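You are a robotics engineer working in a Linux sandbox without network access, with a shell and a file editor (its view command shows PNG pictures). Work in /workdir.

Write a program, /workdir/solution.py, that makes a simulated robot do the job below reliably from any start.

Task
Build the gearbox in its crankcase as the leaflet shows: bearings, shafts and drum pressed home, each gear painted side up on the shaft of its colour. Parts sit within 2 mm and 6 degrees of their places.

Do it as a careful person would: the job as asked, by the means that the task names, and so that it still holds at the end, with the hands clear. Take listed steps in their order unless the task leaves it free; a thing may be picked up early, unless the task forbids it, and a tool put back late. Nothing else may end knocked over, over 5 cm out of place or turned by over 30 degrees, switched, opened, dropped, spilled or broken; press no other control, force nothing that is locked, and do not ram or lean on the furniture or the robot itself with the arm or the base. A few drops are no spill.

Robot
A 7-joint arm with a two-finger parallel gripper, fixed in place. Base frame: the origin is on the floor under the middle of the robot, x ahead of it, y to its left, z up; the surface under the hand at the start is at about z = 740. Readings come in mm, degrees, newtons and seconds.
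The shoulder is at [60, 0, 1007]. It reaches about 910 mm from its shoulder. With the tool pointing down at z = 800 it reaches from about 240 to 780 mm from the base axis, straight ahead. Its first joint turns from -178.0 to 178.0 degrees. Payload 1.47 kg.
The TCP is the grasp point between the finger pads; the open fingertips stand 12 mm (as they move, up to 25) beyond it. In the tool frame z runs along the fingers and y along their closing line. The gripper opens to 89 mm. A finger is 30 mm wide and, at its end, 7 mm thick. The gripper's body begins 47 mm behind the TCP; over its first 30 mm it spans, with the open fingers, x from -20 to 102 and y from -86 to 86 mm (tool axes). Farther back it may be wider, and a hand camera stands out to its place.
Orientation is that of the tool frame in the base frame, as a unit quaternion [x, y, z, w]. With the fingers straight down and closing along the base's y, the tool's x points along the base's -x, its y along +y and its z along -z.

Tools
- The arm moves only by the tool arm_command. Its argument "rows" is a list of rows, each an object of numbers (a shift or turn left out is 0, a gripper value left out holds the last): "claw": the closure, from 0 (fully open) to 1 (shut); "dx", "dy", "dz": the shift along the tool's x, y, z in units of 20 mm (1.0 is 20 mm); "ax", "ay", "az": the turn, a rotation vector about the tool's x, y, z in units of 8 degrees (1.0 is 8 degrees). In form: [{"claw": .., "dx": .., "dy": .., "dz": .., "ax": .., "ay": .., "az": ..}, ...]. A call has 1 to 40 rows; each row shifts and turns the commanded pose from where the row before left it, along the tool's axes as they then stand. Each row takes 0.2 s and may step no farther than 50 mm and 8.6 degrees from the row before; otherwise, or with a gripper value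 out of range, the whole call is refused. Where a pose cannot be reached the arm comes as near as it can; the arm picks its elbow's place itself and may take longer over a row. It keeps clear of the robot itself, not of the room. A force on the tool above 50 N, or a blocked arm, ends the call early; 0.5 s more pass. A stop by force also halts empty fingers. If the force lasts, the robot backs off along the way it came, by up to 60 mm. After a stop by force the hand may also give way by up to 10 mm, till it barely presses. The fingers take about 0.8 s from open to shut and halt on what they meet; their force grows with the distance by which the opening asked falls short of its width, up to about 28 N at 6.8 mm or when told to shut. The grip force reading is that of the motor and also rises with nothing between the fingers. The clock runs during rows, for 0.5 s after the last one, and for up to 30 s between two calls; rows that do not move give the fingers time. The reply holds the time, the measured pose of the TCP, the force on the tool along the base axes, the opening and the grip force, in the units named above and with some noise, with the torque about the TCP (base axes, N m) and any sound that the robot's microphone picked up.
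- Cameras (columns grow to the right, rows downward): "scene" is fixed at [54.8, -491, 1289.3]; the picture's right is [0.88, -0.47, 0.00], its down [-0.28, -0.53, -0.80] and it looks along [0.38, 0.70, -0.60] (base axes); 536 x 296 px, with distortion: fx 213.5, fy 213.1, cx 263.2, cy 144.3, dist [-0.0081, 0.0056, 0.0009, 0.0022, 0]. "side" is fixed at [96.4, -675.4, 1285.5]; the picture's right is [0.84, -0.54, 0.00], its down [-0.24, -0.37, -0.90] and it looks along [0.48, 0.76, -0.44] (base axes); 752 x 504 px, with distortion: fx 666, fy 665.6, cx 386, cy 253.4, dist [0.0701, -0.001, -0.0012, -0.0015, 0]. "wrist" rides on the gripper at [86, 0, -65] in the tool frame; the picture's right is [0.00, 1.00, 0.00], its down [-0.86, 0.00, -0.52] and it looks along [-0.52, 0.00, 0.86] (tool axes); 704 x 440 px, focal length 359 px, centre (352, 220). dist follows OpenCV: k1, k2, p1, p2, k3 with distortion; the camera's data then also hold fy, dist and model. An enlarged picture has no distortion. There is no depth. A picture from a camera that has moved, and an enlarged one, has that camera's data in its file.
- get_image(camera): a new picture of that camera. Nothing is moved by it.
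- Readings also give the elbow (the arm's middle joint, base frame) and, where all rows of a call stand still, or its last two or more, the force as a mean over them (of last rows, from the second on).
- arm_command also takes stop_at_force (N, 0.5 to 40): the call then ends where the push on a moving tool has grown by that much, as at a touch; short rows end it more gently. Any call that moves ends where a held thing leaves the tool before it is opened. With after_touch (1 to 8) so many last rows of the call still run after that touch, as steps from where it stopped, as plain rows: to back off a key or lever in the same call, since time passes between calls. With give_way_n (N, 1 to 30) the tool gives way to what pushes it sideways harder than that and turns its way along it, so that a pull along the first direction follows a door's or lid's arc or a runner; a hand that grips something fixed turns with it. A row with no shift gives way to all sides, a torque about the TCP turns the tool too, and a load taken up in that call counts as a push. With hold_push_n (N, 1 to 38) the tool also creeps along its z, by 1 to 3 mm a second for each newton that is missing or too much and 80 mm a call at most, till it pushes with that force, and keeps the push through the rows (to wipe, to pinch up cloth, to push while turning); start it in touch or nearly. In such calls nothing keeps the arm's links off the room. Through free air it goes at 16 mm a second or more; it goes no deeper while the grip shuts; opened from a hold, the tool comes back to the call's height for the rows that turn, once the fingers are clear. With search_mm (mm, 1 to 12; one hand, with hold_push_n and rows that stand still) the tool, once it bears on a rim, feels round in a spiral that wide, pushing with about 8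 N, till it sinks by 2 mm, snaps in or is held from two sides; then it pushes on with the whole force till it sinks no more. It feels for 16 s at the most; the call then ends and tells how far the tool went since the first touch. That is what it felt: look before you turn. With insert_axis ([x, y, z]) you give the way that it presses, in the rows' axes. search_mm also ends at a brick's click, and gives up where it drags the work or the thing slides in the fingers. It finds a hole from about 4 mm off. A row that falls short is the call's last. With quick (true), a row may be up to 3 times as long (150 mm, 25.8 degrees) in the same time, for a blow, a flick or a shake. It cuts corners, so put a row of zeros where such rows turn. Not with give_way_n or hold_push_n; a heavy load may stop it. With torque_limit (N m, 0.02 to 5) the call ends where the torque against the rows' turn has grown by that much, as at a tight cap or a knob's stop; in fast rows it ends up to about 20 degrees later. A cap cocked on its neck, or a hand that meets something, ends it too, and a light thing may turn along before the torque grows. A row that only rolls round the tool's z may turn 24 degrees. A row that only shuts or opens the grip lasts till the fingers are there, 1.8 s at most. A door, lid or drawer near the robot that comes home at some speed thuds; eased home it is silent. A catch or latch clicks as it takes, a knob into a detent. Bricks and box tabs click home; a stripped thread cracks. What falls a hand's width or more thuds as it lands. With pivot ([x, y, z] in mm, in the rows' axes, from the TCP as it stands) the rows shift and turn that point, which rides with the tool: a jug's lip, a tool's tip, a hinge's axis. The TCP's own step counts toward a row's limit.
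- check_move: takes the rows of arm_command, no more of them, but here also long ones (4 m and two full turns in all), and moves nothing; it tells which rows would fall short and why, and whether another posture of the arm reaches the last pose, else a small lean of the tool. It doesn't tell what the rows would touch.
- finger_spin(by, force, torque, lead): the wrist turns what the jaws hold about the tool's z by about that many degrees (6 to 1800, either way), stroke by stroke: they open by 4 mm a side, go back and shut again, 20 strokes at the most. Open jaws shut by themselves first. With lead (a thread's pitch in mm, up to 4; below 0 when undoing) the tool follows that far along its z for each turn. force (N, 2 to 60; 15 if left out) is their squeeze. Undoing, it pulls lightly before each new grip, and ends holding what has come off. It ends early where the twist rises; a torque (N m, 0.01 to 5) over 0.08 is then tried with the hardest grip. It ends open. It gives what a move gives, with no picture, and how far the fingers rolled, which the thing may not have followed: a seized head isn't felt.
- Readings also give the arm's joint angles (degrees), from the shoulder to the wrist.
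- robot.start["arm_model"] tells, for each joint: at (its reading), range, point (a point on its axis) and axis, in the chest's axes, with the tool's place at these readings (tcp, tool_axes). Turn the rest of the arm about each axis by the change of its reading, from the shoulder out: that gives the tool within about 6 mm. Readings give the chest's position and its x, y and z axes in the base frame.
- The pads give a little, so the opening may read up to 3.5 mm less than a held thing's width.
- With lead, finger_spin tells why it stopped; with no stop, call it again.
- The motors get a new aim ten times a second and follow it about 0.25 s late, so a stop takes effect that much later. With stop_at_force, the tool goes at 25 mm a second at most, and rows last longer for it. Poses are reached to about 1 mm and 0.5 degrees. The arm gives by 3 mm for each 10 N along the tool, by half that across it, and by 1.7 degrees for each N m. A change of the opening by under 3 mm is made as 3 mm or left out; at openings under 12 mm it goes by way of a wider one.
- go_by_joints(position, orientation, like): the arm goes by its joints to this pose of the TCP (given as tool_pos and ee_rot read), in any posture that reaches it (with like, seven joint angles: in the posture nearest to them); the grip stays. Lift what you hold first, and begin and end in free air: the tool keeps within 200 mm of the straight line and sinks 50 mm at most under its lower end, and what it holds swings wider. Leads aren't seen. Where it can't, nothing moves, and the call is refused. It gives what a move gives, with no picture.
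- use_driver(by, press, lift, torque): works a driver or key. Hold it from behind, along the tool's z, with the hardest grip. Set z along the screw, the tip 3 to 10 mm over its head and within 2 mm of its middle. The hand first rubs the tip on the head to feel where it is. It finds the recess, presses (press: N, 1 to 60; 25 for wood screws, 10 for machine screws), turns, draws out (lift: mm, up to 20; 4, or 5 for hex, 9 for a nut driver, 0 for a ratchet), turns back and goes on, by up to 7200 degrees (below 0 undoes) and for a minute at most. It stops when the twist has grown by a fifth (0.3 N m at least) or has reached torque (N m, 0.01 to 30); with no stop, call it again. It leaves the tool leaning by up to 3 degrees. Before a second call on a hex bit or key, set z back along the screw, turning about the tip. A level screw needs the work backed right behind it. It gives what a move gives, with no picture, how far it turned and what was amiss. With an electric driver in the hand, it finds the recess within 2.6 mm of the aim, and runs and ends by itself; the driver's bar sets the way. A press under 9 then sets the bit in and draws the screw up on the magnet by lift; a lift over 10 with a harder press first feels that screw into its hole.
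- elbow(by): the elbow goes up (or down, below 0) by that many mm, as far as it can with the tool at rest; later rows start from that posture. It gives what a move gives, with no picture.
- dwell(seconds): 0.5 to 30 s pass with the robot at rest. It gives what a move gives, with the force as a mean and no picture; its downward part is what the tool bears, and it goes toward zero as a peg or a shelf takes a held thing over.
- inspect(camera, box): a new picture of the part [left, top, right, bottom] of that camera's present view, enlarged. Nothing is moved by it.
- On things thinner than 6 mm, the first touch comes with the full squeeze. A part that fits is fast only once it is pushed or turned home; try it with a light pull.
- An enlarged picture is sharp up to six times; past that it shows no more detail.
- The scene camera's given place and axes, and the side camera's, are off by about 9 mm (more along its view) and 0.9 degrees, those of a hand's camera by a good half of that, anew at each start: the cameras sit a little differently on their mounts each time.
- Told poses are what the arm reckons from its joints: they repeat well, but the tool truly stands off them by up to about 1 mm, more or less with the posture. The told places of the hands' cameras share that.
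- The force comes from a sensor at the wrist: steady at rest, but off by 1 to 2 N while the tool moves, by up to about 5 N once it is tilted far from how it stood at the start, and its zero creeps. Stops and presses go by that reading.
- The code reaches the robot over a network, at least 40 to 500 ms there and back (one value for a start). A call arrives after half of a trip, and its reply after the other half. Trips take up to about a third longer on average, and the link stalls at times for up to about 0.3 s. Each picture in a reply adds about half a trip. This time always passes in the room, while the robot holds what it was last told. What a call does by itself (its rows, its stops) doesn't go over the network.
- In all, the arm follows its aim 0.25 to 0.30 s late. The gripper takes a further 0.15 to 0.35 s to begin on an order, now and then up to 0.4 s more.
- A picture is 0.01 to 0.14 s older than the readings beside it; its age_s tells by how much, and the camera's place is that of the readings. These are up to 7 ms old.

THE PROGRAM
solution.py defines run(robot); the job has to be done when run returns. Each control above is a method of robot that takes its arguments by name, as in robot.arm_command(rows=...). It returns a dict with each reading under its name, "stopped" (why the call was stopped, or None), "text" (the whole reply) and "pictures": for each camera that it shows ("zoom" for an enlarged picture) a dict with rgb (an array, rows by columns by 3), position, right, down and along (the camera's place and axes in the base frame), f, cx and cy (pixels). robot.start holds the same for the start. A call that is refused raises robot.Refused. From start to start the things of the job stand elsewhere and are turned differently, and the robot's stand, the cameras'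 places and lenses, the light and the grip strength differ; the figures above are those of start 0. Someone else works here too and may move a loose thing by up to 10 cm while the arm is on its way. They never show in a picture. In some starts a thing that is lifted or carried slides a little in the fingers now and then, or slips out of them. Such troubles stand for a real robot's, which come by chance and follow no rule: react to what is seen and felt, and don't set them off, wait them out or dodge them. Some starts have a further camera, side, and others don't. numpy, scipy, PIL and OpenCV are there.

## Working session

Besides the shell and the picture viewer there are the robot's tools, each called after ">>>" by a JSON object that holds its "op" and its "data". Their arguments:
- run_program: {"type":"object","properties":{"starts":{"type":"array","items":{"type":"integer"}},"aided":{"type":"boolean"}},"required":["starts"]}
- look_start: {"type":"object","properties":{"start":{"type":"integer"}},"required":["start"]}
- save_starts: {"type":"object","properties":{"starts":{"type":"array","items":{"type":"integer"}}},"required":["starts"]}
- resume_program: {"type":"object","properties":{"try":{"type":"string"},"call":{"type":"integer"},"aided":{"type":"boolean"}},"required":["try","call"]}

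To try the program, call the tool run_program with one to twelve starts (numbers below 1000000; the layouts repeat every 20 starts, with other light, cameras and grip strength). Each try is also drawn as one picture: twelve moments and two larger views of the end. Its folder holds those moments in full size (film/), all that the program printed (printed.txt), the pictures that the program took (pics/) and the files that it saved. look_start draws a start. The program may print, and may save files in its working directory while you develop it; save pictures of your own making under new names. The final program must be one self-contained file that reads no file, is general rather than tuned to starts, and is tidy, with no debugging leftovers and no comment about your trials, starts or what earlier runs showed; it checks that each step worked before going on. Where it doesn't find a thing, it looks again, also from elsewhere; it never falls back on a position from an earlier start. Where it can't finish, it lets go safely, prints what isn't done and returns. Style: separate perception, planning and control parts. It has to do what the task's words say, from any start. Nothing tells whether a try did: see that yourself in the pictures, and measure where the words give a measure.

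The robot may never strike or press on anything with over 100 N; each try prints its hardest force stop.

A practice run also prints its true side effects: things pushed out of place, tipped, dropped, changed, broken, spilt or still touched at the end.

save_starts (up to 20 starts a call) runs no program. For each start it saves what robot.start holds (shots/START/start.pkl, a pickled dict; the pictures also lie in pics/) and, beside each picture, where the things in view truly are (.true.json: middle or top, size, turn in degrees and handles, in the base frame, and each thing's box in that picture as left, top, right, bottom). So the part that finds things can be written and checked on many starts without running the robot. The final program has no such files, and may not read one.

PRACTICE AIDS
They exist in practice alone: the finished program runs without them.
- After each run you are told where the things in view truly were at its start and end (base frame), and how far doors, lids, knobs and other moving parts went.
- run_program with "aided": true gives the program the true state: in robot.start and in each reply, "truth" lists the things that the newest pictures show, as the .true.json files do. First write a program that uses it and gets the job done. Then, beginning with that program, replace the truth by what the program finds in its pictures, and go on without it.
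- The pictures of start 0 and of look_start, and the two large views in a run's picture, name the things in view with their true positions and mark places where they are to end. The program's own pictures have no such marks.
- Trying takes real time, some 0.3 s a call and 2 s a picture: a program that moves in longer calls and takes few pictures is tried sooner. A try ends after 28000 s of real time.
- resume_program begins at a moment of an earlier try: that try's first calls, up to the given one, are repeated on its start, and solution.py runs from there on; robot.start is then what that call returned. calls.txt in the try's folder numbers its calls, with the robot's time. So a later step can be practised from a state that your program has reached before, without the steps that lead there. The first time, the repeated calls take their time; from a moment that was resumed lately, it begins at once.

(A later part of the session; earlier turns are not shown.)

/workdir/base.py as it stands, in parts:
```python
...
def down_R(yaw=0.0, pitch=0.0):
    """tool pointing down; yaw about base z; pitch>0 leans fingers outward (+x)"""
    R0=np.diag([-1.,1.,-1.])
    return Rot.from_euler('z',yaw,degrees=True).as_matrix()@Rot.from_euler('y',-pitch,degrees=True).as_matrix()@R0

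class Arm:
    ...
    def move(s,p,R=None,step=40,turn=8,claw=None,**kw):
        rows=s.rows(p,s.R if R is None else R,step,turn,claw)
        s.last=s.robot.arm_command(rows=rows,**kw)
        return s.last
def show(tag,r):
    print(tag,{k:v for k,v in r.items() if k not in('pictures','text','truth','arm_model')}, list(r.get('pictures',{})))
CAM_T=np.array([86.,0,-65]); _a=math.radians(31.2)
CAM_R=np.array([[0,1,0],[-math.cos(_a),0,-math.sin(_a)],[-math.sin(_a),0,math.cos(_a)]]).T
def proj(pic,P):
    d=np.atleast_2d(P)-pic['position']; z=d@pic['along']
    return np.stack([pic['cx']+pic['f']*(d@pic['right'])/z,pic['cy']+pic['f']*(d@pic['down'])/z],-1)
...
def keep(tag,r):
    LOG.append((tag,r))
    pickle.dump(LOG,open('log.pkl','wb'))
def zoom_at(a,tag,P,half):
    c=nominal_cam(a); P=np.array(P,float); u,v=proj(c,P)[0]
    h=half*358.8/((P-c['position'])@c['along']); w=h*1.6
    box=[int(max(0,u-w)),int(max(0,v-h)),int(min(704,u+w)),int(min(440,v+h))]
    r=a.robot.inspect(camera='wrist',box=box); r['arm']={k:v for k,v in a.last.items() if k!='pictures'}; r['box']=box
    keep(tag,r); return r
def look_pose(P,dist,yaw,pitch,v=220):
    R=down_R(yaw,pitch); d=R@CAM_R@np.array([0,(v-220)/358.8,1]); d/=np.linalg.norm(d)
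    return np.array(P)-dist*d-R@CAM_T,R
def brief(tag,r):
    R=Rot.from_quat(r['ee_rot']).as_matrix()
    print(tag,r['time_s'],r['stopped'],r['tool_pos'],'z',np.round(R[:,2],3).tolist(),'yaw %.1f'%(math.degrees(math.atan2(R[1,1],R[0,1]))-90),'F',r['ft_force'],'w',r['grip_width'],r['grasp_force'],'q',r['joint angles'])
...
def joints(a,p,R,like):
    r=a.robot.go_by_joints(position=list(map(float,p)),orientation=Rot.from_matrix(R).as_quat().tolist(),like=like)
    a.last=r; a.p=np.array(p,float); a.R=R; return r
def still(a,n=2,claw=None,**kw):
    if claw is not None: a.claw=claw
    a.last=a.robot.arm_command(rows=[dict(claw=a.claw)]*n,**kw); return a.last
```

View /workdir/tmp/a.png

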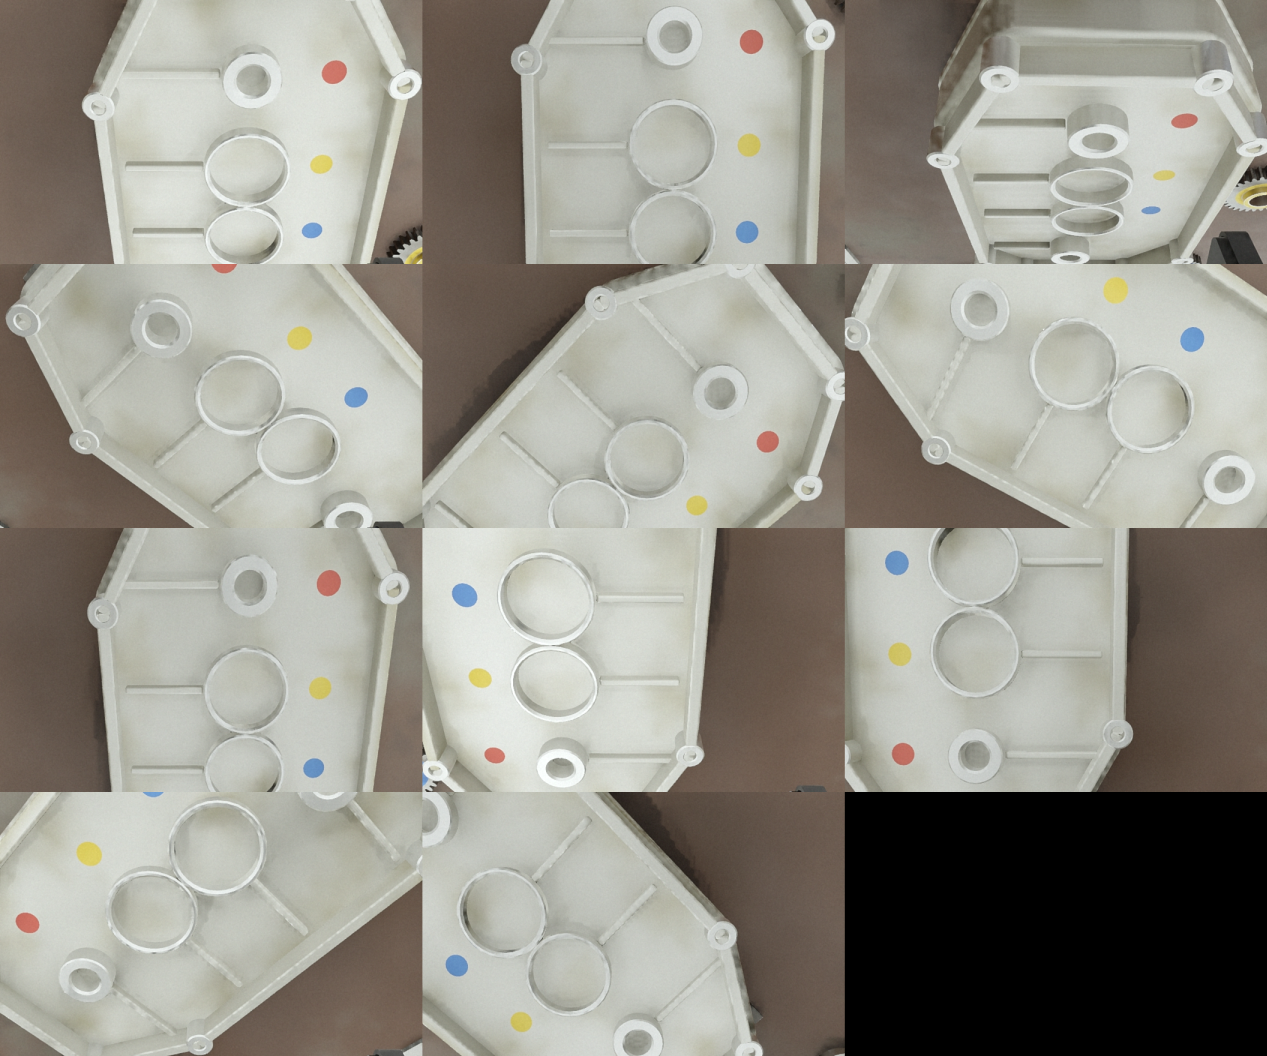

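```bash
cd /workdir; python3 - <<'E'
exec(open('/workdir/base.py').read())
for i in range(0,20,2):
    s=pickle.load(open(f'shots/{i}/start.pkl','rb')); p=s['pictures']['wrist']
    Rc=np.stack([p['right'],p['down'],p['along']],1); R=Rc@CAM_R.T
    print(i,s['tool_pos'],np.round(p['position']-R@CAM_T-s['tool_pos'],2), np.round(np.array(s['arm_model']['tcp'])+s['chest position']-s['tool_pos'],2),np.round(Rot.from_matrix(R@np.array(s['arm_model']['tool_axes'])).as_rotvec(degrees=True),2))
L=pickle.load(open('runs/004_start0/log.pkl','rb'))
for tag,r in L:
    if 'arm' not in r: continue
    p=r['pictures']['zoom']; s=r['arm'];Rc=np.stack([p['right'],p['down'],p['along']],1); R=Rc@CAM_R.T
    print(tag,s['tool_pos'],np.round(p['position']-R@CAM_T-s['tool_pos'],2), [k for k in r if k not in('pictures','arm','box')])
E
cat > geo.py <<'E'
exec(open('/workdir/base.py').read())
def fix(p,x):
    Rc=np.stack([p['right'],p['down'],p['along']],1); pos=p['position']+Rc@np.array(x[:3]); Rc=Rc@Rot.from_rotvec(x[3:6],degrees=True).as_matrix()
    q=dict(p); q.update(position=pos,right=Rc[:,0],down=Rc[:,1],along=Rc[:,2]); return q
X0=[8.47,0.22,-5.56,0.23,0.22,-0.23]
def warp(p,o,e1,e2,w,h,s):
    """plane image; pixel (i,j) = o+e1*j/s+e2*i/s"""
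    j,i=np.meshgrid(np.arange(int(w*s)),np.arange(int(h*s)))
    P=np.array(o,float)+j[...,None]/s*np.array(e1,float)+i[...,None]/s*np.array(e2,float)
    uv=proj(p,P.reshape(-1,3)).reshape(*j.shape,2)-0.5
    return cv2.remap(p['rgb'],uv[...,0].astype(np.float32),uv[...,1].astype(np.float32),cv2.INTER_CUBIC)
E
python3 - <<'E'
exec(open('/workdir/geo.py').read())
L=pickle.load(open('runs/004_start0/log.pkl','rb'))
pics=[fix(r['pictures']['zoom'],X0) for t,r in L if t.startswith('case')]
# focus stack: mean gradient sharpness per region
regs={'red':(638,-5,13),'yel':(638,37,20),'blue':(638,75,20),'drum':(643,120,13)}
for n,(x,y,r) in regs.items():
    out=[]
    for z in np.arange(786,798,0.5):
        G=[]
        for p in pics:
            w=warp(p,[x-r,y-r,z],[1,0,0],[0,1,0],2*r,2*r,4).astype(np.float32).mean(2)
            if w.min()<1: continue
            w=cv2.GaussianBlur(w,(0,0),1)-cv2.GaussianBlur(w,(0,0),5); G.append(w/w.std())
        if G: out.append((round(float(np.mean(G,0).std()),3),z,len(G)))
    print(n,sorted(out)[::-1][:3])
ims=[]
for z in (790,793):
    W=np.array([warp(p,[680,140,z],[0,-1,0],[-1,0,0],170,90,7).astype(float) for p in pics]); m=(W.sum(3,keepdims=True)>0)
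    im=(W.sum(0)/np.maximum(1,m.sum(0))); im=np.clip((im-140)*2.6,0,255).astype(np.uint8)
    for y in range(-30,141,10): cv2.line(im,((140-y)*7,0),((140-y)*7,12),(255,0,0)); cv2.putText(im,str(y),((140-y)*7,24),0,.4,(255,0,0))
    for x in range(590,681,10): cv2.line(im,(0,(680-x)*7),(12,(680-x)*7),(255,0,0)); cv2.putText(im,str(x),(14,(680-x)*7),0,.4,(255,0,0))
    ims.append(im)
cv2.imwrite('tmp/a.png',np.vstack(ims)[...,::-1])
E
```

```text
0 [427.2, 157.7, 1051.0] [ 0.48 -0.7   0.18] [ 0.   0.  -0.1] [ 0.03  0.02 -0.07]
2 [367.3, -281.7, 1092.1] [-1.4   0.53 -0.14] [0.4 0.6 0. ] [ 0.05  0.1  -0.  ]
4 [386.6, 154.0, 1008.0] [-0.9   1.19  0.26] [0.  0.2 0.1] [-0.04  0.05 -0.01]
6 [409.5, 341.7, 1053.6] [-1.02  1.01 -1.17] [0.1 0.  0. ] [ 0.07  0.09 -0.02]
8 [390.1, -129.8, 1062.4] [0.18 1.34 0.26] [0.2 0.1 0.1] [ 0.01  0.06 -0.01]
10 [428.2, -318.7, 1066.0] [-0.82 -1.55  0.12] [ 0.2 -0.   0. ] [ 0.01  0.13 -0.1 ]
12 [417.6, -80.7, 1051.3] [-1.53 -0.11 -0.14] [-0.1  0.2 -0.1] [-0.02  0.07 -0.05]
14 [377.8, 305.3, 1070.8] [1.06 0.23 0.25] [0.  0.1 0. ] [-0.    0.08 -0.03]
16 [415.6, -336.1, 1076.7] [0.   1.65 0.06] [ 0.   0.3 -0.1] [ 0.04  0.08 -0.06]
18 [422.6, -188.6, 1063.4] [-1.57 -0.08  0.12] [-0.1 -0.3 -0.2] [-0.07  0.01  0.04]
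case0 [659.6, 16.0, 894.6] [ 1.09 -0.7   0.15] ['stopped', 'text', '2.23 times; it has an f, cx and cy of its own']
case1 [660.3, 101.9, 889.1] [ 1.14 -0.94  0.24] ['stopped', 'text', '2.21 times; it has an f, cx and cy of its own']
case2 [659.7, -44.1, 864.9] [ 0.94 -0.48  0.14] ['stopped', 'text', '2.25 times; it has an f, cx and cy of its own']
case3 [647.4, 20.7, 894.8] [ 0.96 -0.76  0.22] ['stopped', 'text', '2.23 times; it has an f, cx and cy of its own']
case4 [640.7, 52.7, 941.9] [ 1.35 -0.78  0.32] ['stopped', 'text', '2.60 times; it has an f, cx and cy of its own']
case5 [686.8, 49.0, 922.9] [ 0.75 -1.08  0.18] ['stopped', 'text', '2.40 times; it has an f, cx and cy of its own']
case6 [659.9, 48.9, 1012.7] [ 1.04 -1.22  0.06] ['stopped', 'text', '3.10 times; it has an f, cx and cy of its own']
caseb0 [660.0, 52.3, 894.5] [ 0.73 -0.43 -0.11] ['stopped', 'text', '2.23 times; it has an f, cx and cy of its own']
caseb1 [660.0, -33.9, 888.8] [ 0.81 -0.16  0.5 ] ['stopped', 'text', '2.21 times; it has an f, cx and cy of its own']
caseb2 [647.7, 47.1, 894.5] [ 0.63 -0.29  0.01] ['stopped', 'text', '2.23 times; it has an f, cx and cy of its own']
caseb3 [640.5, 15.6, 941.6] [ 1.23 -0.09  0.32] ['stopped', 'text', '2.60 times; it has an f, cx and cy of its own']
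red [(0.755, np.float64(794.5), 9), (0.735, np.float64(794.0), 9), (0.723, np.float64(795.0), 9)]
yel [(0.771, np.float64(791.5), 11), (0.744, np.float64(791.0), 11), (0.705, np.float64(792.0), 11)]
blue [(0.733, np.float64(791.5), 5), (0.694, np.float64(792.0), 5), (0.679, np.float64(791.0), 5)]
drum [(1.0, np.float64(793.5), 1), (1.0, np.float64(793.0), 1), (1.0, np.float64(792.5), 1)]
```

View /workdir/tmp/a.png

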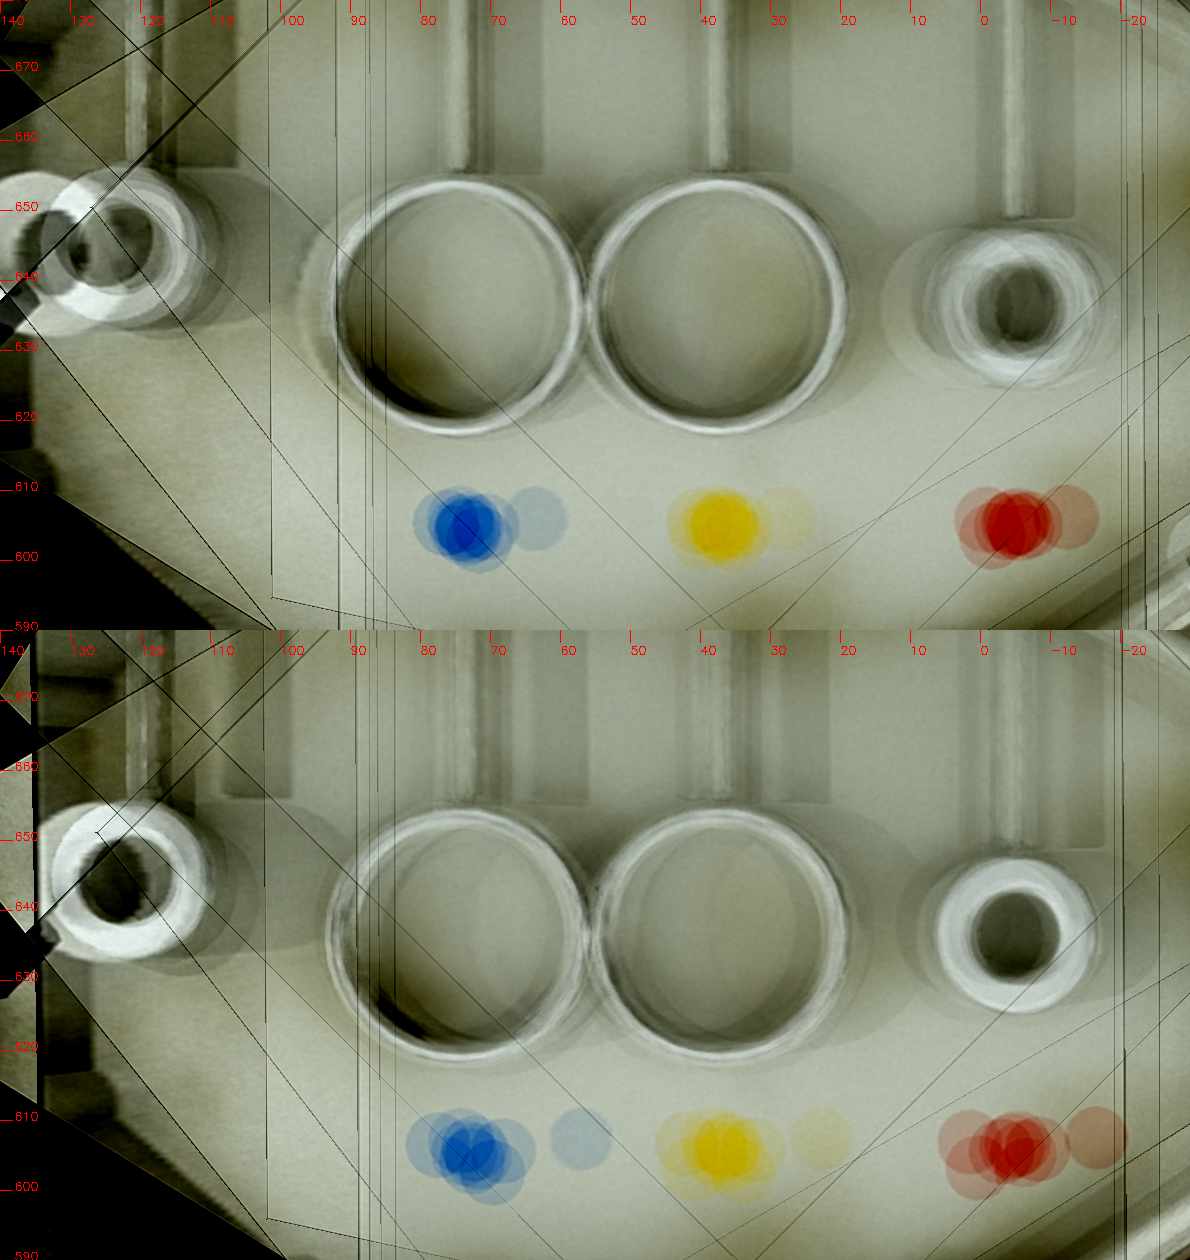

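```bash
cd /workdir; cat > e4.py <<'E'
def side_zoom(a,tag,P,half):
    c=a.robot.start['pictures']['side']; u,v=proj(c,np.array(P,float))[0]; h=half*c['f']/((P-c['position'])@c['along'])
    r=a.robot.inspect(camera='side',box=[int(u-1.5*h),int(max(0,v-h)),int(u+1.5*h),int(v+h)]); r['arm']={k:v for k,v in a.last.items() if k!='pictures'}; keep(tag,r)
def run(robot):
    a=Arm(robot)
    brief('j',joints(a,[480,0,950],down_R(90),[0,0,0,110,0,70,90]))
    a.move([420,-60,900],down_R(150))
    for c in (0,0.5,0.85):
        still(a,5,claw=c); side_zoom(a,'grip%s'%c,np.array([420,-60,960.]),100)
    a.move([420,-60,900],down_R(60)); side_zoom(a,'gripx',np.array([420,-60,960.]),100)
    keep('w',robot.get_image(camera='wrist'))
    still(a,5,claw=0)
    for i,(P,d,yaw,pitch,h,v) in enumerate([([740,-165,795],260,10,40,60,120),([740,-268,785],260,0,40,50,120),([740,-165,800],240,40,0,60,150),([740,-268,790],240,30,5,50,150),
          ([517,132,746],170,90,-20,20,100),([517,132,746],200,90,25,20,150),([532,-48,746],170,90,-20,18,100),([452,-139,746],170,90,-20,18,100),([452,-139,746],200,90,25,16,150),([609,-93,746],170,90,-20,16,100),([676,-320,746],170,30,5,16,100),([644,121,790],170,90,-15,25,100),([644,121,790],170,130,0,25,100),([636,40,780],330,40,15,110,150)]):
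        p,R=look_pose(P,d,yaw,pitch,v)
        a.move([a.p[0],a.p[1],900]); a.move([p[0],p[1],900],R); r=a.move(p,R); brief('p%d'%i,r); print(p.round())
        zoom_at(a,'part%d'%i,P,h)
E
cat base.py e4.py > solution.py
python3 - <<'E'
exec(open('/workdir/base.py').read())
for i,(P,d,yaw,pitch,h,v) in enumerate([([740,-165,795],260,10,40,60,120),([740,-268,785],260,0,40,50,120),([740,-165,800],240,40,0,60,150),([740,-268,790],240,30,5,50,150),
          ([517,132,746],170,90,-20,20,100),([517,132,746],200,90,25,20,150),([532,-48,746],170,90,-20,18,100),([452,-139,746],170,90,-20,18,100),([452,-139,746],200,90,25,16,150),([609,-93,746],170,90,-20,16,100),([676,-320,746],170,30,5,16,100),([644,121,790],170,90,-15,25,100),([644,121,790],170,130,0,25,100),([636,40,780],330,40,15,110,150)]):
    p,R=look_pose(P,d,yaw,pitch,v); A=p-247*R[:,2]-[60,0,1007]; ax=A@R[:,2]; print(i,p.round(),np.hypot(ax,np.linalg.norm(A-ax*R[:,2])-76).round())
E
```

```text
0 [ 635. -184.  947.] 414.0
1 [ 633. -268.  937.] 437.0
2 [ 743. -163.  960.] 657.0
3 [ 731. -273.  950.] 662.0
4 [517. 212. 824.] 474.0
5 [517.  96. 864.] 390.0
6 [532.  32. 824.] 414.0
7 [452. -59. 824.] 321.0
8 [ 452. -175.  864.] 420.0
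9 [609. -13. 824.] 481.0
10 [ 710. -300.  851.] 634.0
11 [644. 194. 875.] 574.0
12 [613. 158. 891.] 516.0
13 [ 567.  -18. 1009.] 449.0
```

```bash
cd /workdir; sed -i 's/(\[740,-165,800\],240,40,0,60,150),(\[740,-268,790\],240,30,5,50,150)/([740,-165,800],240,30,12,60,150),([740,-268,790],240,20,15,50,150)/' e4.py; cat base.py e4.py > solution.py
```

```text
(no output)
```

>>> {"op": "run_program", "data": {"starts": [0]}}

```text
start 0: the program ran to its end; ended at 87 s after 68 calls; force stops 0; side effects: none; picture: runs/005_start0/film.png
truly, at the start (base frame, mm): biggest yellow-ringed gear middle [729.0, 323.0, 746.0], turned -121.0 degrees; big yellow-ringed gear middle [517.0, 132.0, 746.0], turned -128.0 degrees; small yellow-ringed gear middle [585.0, 210.0, 746.0], turned -95.0 degrees; smallest yellow-ringed gear middle [510.0, 366.0, 746.0], turned -124.0 degrees; small blue-ringed gear middle [609.0, -93.0, 746.0], turned -81.0 degrees; medium blue-ringed gear middle [538.0, 280.0, 746.0], turned -55.0 degrees; big blue-ringed gear middle [532.0, -48.0, 746.0], turned -76.0 degrees; red-ringed gear middle [676.0, -320.0, 746.0], turned -88.0 degrees; gearbox bearing middle [686.0, -114.0, 745.0], turned -112.0 degrees; gearbox bearing middle [452.0, -139.0, 745.0], turned -71.0 degrees; mainshaft middle [740.0, -140.0, 793.0], turned -90.0 degrees; countershaft middle [740.0, -190.0, 787.0], turned -90.0 degrees; kick-start spindle middle [740.0, -240.0, 778.0], turned -90.0 degrees; shift drum middle [740.0, -295.0, 782.0], turned -90.0 degrees
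truly, at the end (base frame, mm): biggest yellow-ringed gear middle [729.0, 323.0, 746.0], turned -121.0 degrees; big yellow-ringed gear middle [517.0, 132.0, 746.0], turned -128.0 degrees; small yellow-ringed gear middle [585.0, 210.0, 746.0], turned -95.0 degrees; smallest yellow-ringed gear middle [510.0, 366.0, 746.0], turned -124.0 degrees; small blue-ringed gear middle [609.0, -93.0, 746.0], turned -81.0 degrees; medium blue-ringed gear middle [538.0, 280.0, 746.0], turned -55.0 degrees; big blue-ringed gear middle [532.0, -48.0, 746.0], turned -76.0 degrees; red-ringed gear middle [676.0, -320.0, 746.0], turned -88.0 degrees; gearbox bearing middle [686.0, -114.0, 745.0], turned -112.0 degrees; gearbox bearing middle [452.0, -139.0, 745.0], turned -71.0 degrees; mainshaft middle [740.0, -140.0, 793.0], turned -90.0 degrees; countershaft middle [740.0, -190.0, 787.0], turned -90.0 degrees; kick-start spindle middle [740.0, -240.0, 778.0], turned -90.0 degrees; shift drum middle [740.0, -295.0, 782.0], turned -90.0 degrees; leaflet middle [918.0, 101.0, 873.0], turned -94.0 degrees
j 5.2 None [480.0, -0.3, 950.2] z [0.0, 0.003, -1.0] yaw 90.0 F [0.1, -0.1, 0.1] w 88.8 0.0 q [-0.1, -8.3, 0.0, 128.9, 0.1, 59.4, 89.9]
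p0 25.1 None [634.9, -184.0, 947.1] z [0.63, 0.112, -0.769] yaw 10.1 F [-1.5, 0.9, -1.9] w 88.8 0.2 q [-17.3, 10.5, -2.7, 119.5, 54.9, 23.5, 103.8]
[ 635. -184.  947.]
p1 28.6 None [632.1, -267.8, 936.2] z [0.639, 0.003, -0.769] yaw 0.3 F [-1.9, 0.7, -1.8] w 88.8 0.1 q [-19.5, 16.2, -7.4, 114.0, 56.0, 22.5, 106.1]
[ 633. -268.  937.]
p2 32.7 None [713.6, -180.1, 957.5] z [0.181, 0.1, -0.978] yaw 30.2 F [-0.5, 0.5, -0.9] w 88.8 0.0 q [-8.4, 37.5, -15.0, 69.2, 19.6, 67.4, 123.5]
[ 714. -180.  957.]
p3 38.0 None [703.9, -281.5, 945.9] z [0.244, 0.092, -0.966] yaw 20.1 F [-0.5, 0.9, -0.7] w 88.8 0.0 q [-17.1, 42.4, -16.5, 64.2, 24.6, 66.2, 123.1]
[ 704. -281.  946.]
p4 44.1 None [517.4, 212.4, 824.3] z [-0.001, -0.344, -0.939] yaw -269.9 F [0.2, -1.2, 0.5] w 88.8 0.1 q [32.6, 24.6, -1.1, 108.5, -19.3, 59.3, 133.3]
[517. 212. 824.]
p5 48.2 None [517.2, 95.3, 865.1] z [-0.001, 0.422, -0.906] yaw -269.8 F [1.0, 1.1, -1.5] w 88.8 0.0 q [9.4, 7.9, -7.2, 127.6, 35.3, 49.4, 67.5]
[517.  96. 864.]
p6 52.3 None [532.1, 31.8, 824.5] z [0.0, -0.343, -0.939] yaw 90.0 F [0.2, -1.4, 0.9] w 88.8 0.1 q [18.3, 15.7, -7.4, 123.2, -24.1, 47.8, 118.4]
[532.  32. 824.]
p7 56.2 None [452.1, -59.1, 824.9] z [-0.001, -0.341, -0.94] yaw 90.0 F [0.1, -0.5, 0.6] w 88.8 0.1 q [11.5, 1.3, -12.3, 142.7, -31.5, 40.2, 114.2]
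[452. -59. 824.]
p8 60.5 None [451.9, -175.8, 864.8] z [0.0, 0.423, -0.906] yaw 90.0 F [0.9, 1.6, -0.8] w 88.8 0.0 q [-1.7, 12.7, -33.9, 121.2, 29.6, 67.0, 37.8]
[ 452. -175.  864.]
p9 65.0 None [610.2, -13.2, 824.8] z [0.003, -0.345, -0.938] yaw -269.8 F [0.0, -1.2, 0.6] w 88.8 0.1 q [29.1, 29.3, -26.8, 107.3, -9.9, 48.2, 101.8]
[609. -13. 824.]
p10 70.1 None [710.6, -300.2, 851.9] z [0.073, 0.044, -0.996] yaw 30.1 F [-0.3, 0.6, 0.0] w 88.8 0.1 q [-15.5, 61.3, -25.4, 45.9, 27.4, 74.4, 114.8]
[ 710. -300.  851.]
p11 75.8 None [643.9, 193.5, 875.0] z [-0.003, -0.255, -0.967] yaw 89.8 F [0.1, -0.8, 0.1] w 88.8 0.0 q [36.7, 39.4, -19.3, 78.6, -1.8, 69.1, 111.8]
[644. 194. 875.]
p12 81.3 None [612.4, 158.1, 892.3] z [-0.004, -0.003, -1.0] yaw -230.1 F [-0.1, 0.1, -0.1] w 88.8 0.1 q [24.5, 24.4, -10.0, 97.6, 4.7, 58.7, 62.9]
[613. 158. 891.]
p13 87.1 None [566.8, -18.7, 1010.4] z [0.196, 0.169, -0.966] yaw 40.1 F [-0.4, 0.9, -1.0] w 88.8 0.0 q [17.9, -2.1, -23.9, 115.3, 11.9, 56.8, 128.2]
[ 567.  -18. 1009.]
```

```bash
cd /workdir; cat >> geo.py <<'E'
def grid(im,x0,dx,y0,dy,s,step=10,minor=2):
    im=np.ascontiguousarray(im); H,W=im.shape[:2]
    for k in range(0,int(W/s)+1):
        v=x0+dx*k
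        if v%minor==0: cv2.line(im,(int(k*s),0),(int(k*s),10 if v%step==0 else 4),(0,255,0))
        if v%step==0: cv2.putText(im,str(v),(int(k*s)-8,22),0,.36,(0,255,0))
    for k in range(0,int(H/s)+1):
        v=y0+dy*k
        if v%minor==0: cv2.line(im,(0,int(k*s)),(10 if v%step==0 else 4,int(k*s)),(0,255,0))
        if v%step==0: cv2.putText(im,str(v),(12,int(k*s)+4),0,.36,(0,255,0)); im[min(H-1,int(k*s)),::6]=(0,255,0)
    return im
E
python3 - <<'E'
exec(open('/workdir/geo.py').read())
L=dict(pickle.load(open('runs/005_start0/log.pkl','rb')))
P={t:fix(r['pictures']['zoom'],X0) for t,r in L.items() if t.startswith('part')}
a=grid(warp(P['part0'],[741,-120,850],[0,-1,0],[0,0,-1],90,115,7),-120,-1,850,-1,7)
b=grid(warp(P['part1'],[741,-220,850],[0,-1,0],[0,0,-1],100,115,7),-220,-1,850,-1,7)
cv2.imwrite('tmp/a.png',np.hstack([a,b])[...,::-1])
ims=[L[t]['pictures']['zoom']['rgb'][:500,150:600] for t in ('grip0','grip0.5','grip0.85','gripx')]
cv2.imwrite('tmp/b.png',np.hstack(ims)[...,::-1])
ims=[P['part%d'%i]['rgb'] for i in range(2,14)]
cv2.imwrite('tmp/c.png',cv2.resize(np.vstack([np.hstack(ims[j:j+3]) for j in range(0,len(ims),3)])[...,::-1],None,fx=.7,fy=.7,interpolation=cv2.INTER_AREA))
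E
```

```text
(no output)
```

View /workdir/tmp/a.png

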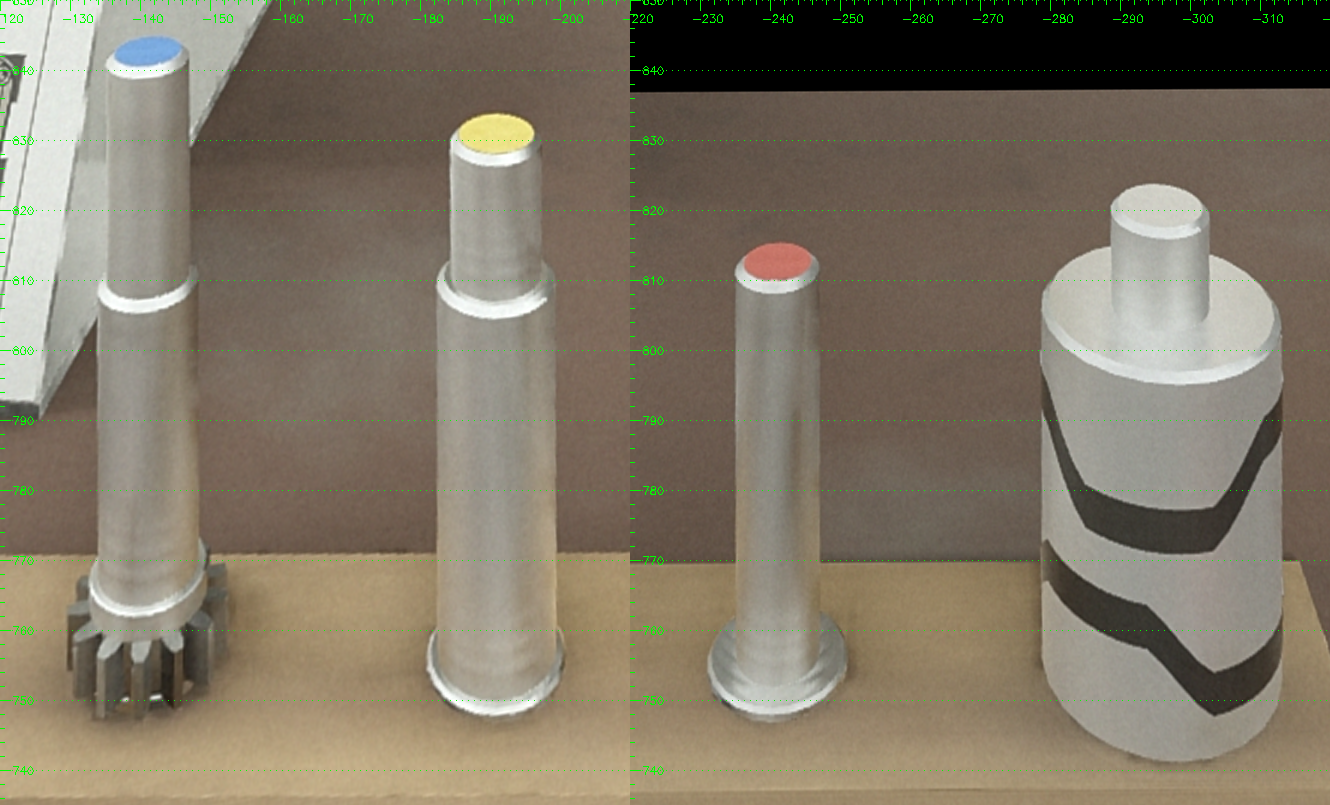

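View /workdir/tmp/b.png

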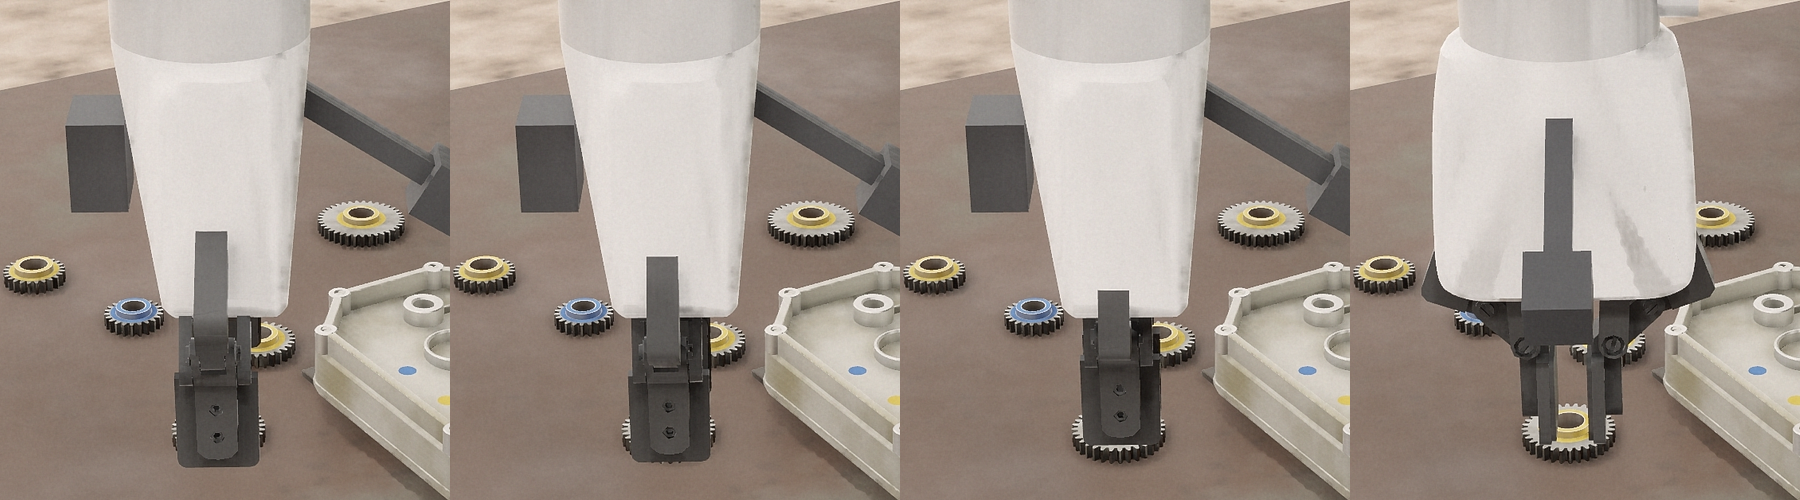

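View /workdir/tmp/c.png

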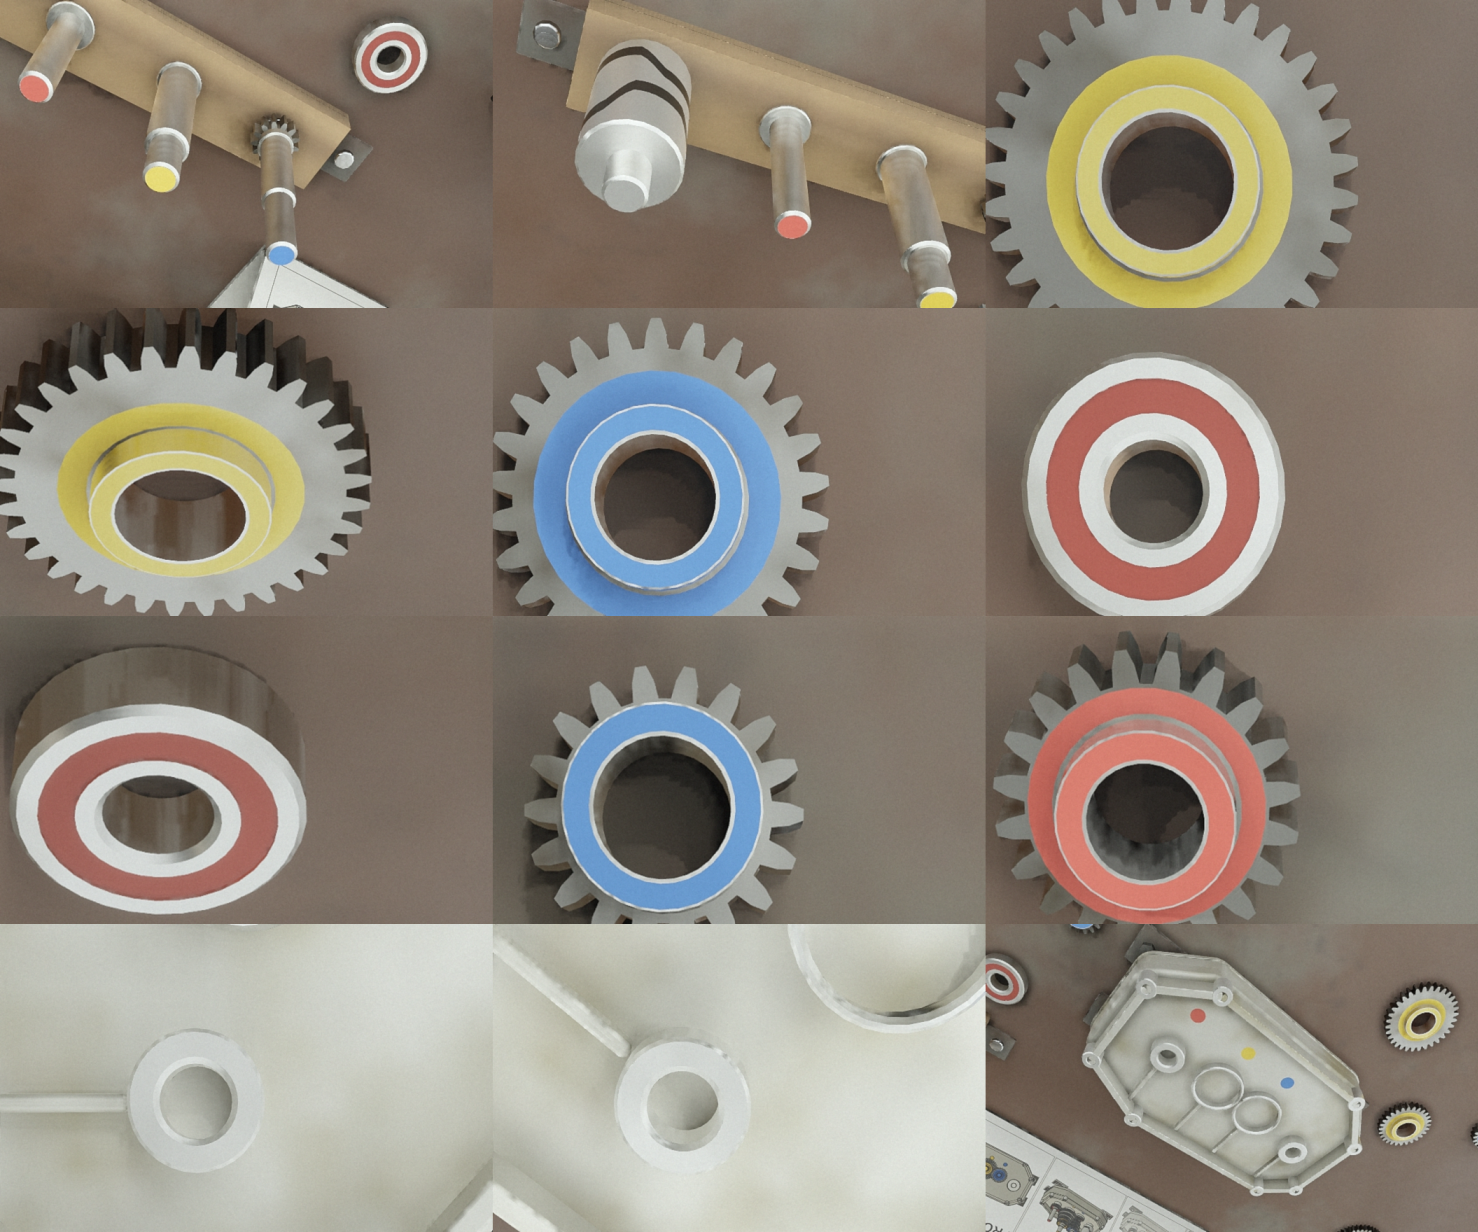

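```bash
cd /workdir; python3 - <<'E'
exec(open('/workdir/geo.py').read())
L=dict(pickle.load(open('runs/005_start0/log.pkl','rb')))
P={t:fix(r['pictures']['zoom'],X0) for t,r in L.items() if t.startswith('part')}
from scipy.optimize import least_squares
def back(p,uv,z):
    uv=np.atleast_2d(uv); d=p['along']+(uv[:,:1]-p['cx'])/p['f']*p['right']+(uv[:,1:]-p['cy'])/p['f']*p['down']
    return p['position']+d*((z-p['position'][2])/d[:,2:])
def circles(p,z,ch,t):
    lab=cv2.cvtColor(cv2.GaussianBlur(p['rgb'],(0,0),.7),cv2.COLOR_RGB2LAB).astype(float); s={'r':lab[...,1]-128,'y':lab[...,2]-128,'b':128-lab[...,2]}[ch]
    cs,_=cv2.findContours((s>t).astype(np.uint8),cv2.RETR_LIST,cv2.CHAIN_APPROX_NONE); out=[]
    for c in cs:
        c=c[:,0].astype(float)+.5; c=c[(c[:,0]>2)&(c[:,1]>2)&(c[:,0]<701)&(c[:,1]<437)]
        if len(c)<60: continue
        Q=back(p,c,z)[:,:2]; m=Q.mean(0)
        f=least_squares(lambda x:np.linalg.norm(Q-x[:2],axis=1)-x[2],[*m,np.linalg.norm(Q-m,axis=1).mean()],loss='cauchy',f_scale=.1)
        if np.median(abs(f.fun))<.3: out.append((np.round(f.x,2).tolist(),round(float(np.median(abs(f.fun))),2)))
    return out
for t,z,ch,th in [(4,752,'y',25),(5,752,'y',25),(4,749,'y',25),(5,749,'y',25),(6,752,'b',16),(7,750,'r',18),(8,750,'r',18),(9,752,'b',16),(10,752,'r',20),(0,842,'b',16),(2,842,'b',16),(0,830,'y',28),(2,830,'y',28),(1,812,'r',20),(3,812,'r',20)]:
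    print(t,z,circles(P['part%d'%t],z,ch,th))
ims=[]
for t,(x,y),z in [(4,(517.5,131.5),752),(6,(532.5,-48.5),752),(9,(609.5,-93.5),752),(10,(677,-320),752),(7,(452.5,-139.5),750),(11,(644,122),794.5),(12,(644,122),794.5)]:
    x0,y0=int(x)-14,int(y)-14
    ims.append(grid(warp(P['part%d'%t],[x0,y0,z],[0,1,0],[1,0,0],32,32,12),y0,1,x0,1,12,5,1))
ims.append(ims[0]*0)
cv2.imwrite('tmp/a.png',np.vstack([np.hstack(ims[:4]),np.hstack(ims[4:])])[...,::-1])
p=P['part13']
a=grid(warp(p,[560,-80,799],[0,1,0],[1,0,0],250,160,3),-80,1,560,1,3,20,10)
b=grid(warp(p,[560,-80,740],[0,1,0],[1,0,0],250,160,3),-80,1,560,1,3,20,10)
cv2.imwrite('tmp/b.png',np.hstack([a,b])[...,::-1])
# wall bosses: triangulate by focus
L4=pickle.load(open('runs/004_start0/log.pkl','rb'))
pics=[fix(r['pictures']['zoom'],X0) for t,r in L4 if t.startswith('case')]
out=[]
for z in np.arange(790,808,1.):
    G=[]
    for p in pics:
        w=warp(p,[680,-5,z],[1,0,0],[0,1,0],25,25,4).astype(np.float32).mean(2)
        if w.min()<1: continue
        w=cv2.GaussianBlur(w,(0,0),1)-cv2.GaussianBlur(w,(0,0),5); G.append(w/w.std())
    out.append((z,round(float(np.mean(G,0).std()),2),len(G)))
print(out)
E
```

```text
4 752 [([517.78, 132.43, 9.2], 0.02), ([517.78, 132.44, 11.69], 0.02), ([517.61, 132.8, 12.38], 0.04), ([517.6, 132.88, 16.02], 0.02)]
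5 752 [([518.14, 132.59, 9.32], 0.03), ([518.16, 132.58, 11.67], 0.04), ([517.96, 128.31, 11.62], 0.07), ([517.96, 128.38, 15.93], 0.08)]
4 749 [([517.92, 132.09, 9.37], 0.02), ([517.92, 132.09, 11.9], 0.02), ([517.75, 132.46, 12.6], 0.04), ([517.74, 132.54, 16.31], 0.02)]
5 749 [([518.32, 135.79, 9.52], 0.03), ([518.34, 135.78, 11.92], 0.04), ([518.13, 131.42, 11.87], 0.07), ([518.14, 131.49, 16.28], 0.09)]
6 752 [([533.86, -47.28, 7.69], 0.02), ([533.87, -47.28, 10.24], 0.02), ([533.65, -46.91, 10.92], 0.04), ([533.64, -46.86, 14.58], 0.02)]
7 750 [([453.71, -138.95, 8.99], 0.02), ([453.73, -138.94, 12.71], 0.02)]
8 750 [([453.9, -139.16, 9.1], 0.04), ([453.87, -139.2, 12.61], 0.05)]
9 752 [([610.07, -92.63, 7.67], 0.02), ([610.08, -92.63, 10.24], 0.02)]
10 752 [([678.2, -319.89, 6.72], 0.02), ([678.19, -319.9, 9.22], 0.02), ([677.35, -320.22, 10.27], 0.15), ([676.93, -320.39, 12.31], 0.02)]
0 842 [([742.63, -140.7, 4.31], 0.08)]
2 842 [([742.3, -140.14, 4.46], 0.06)]
0 830 [([743.2, -190.77, 5.29], 0.09)]
2 830 [([742.61, -190.0, 5.26], 0.06)]
1 812 [([742.49, -240.91, 4.52], 0.1)]
3 812 [([742.28, -240.44, 4.62], 0.06)]
[(np.float64(790.0), 0.42, 10), (np.float64(791.0), 0.44, 10), (np.float64(792.0), 0.47, 10), (np.float64(793.0), 0.52, 10), (np.float64(794.0), 0.58, 10), (np.float64(795.0), 0.68, 10), (np.float64(796.0), 0.79, 10), (np.float64(797.0), 0.81, 10), (np.float64(798.0), 0.67, 10), (np.float64(799.0), 0.55, 10), (np.float64(800.0), 0.47, 10), (np.float64(801.0), 0.41, 10), (np.float64(802.0), 0.37, 10), (np.float64(803.0), 0.34, 10), (np.float64(804.0), 0.32, 10), (np.float64(805.0), 0.3, 10), (np.float64(806.0), 0.31, 9), (np.float64(807.0), 0.31, 9)]
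```

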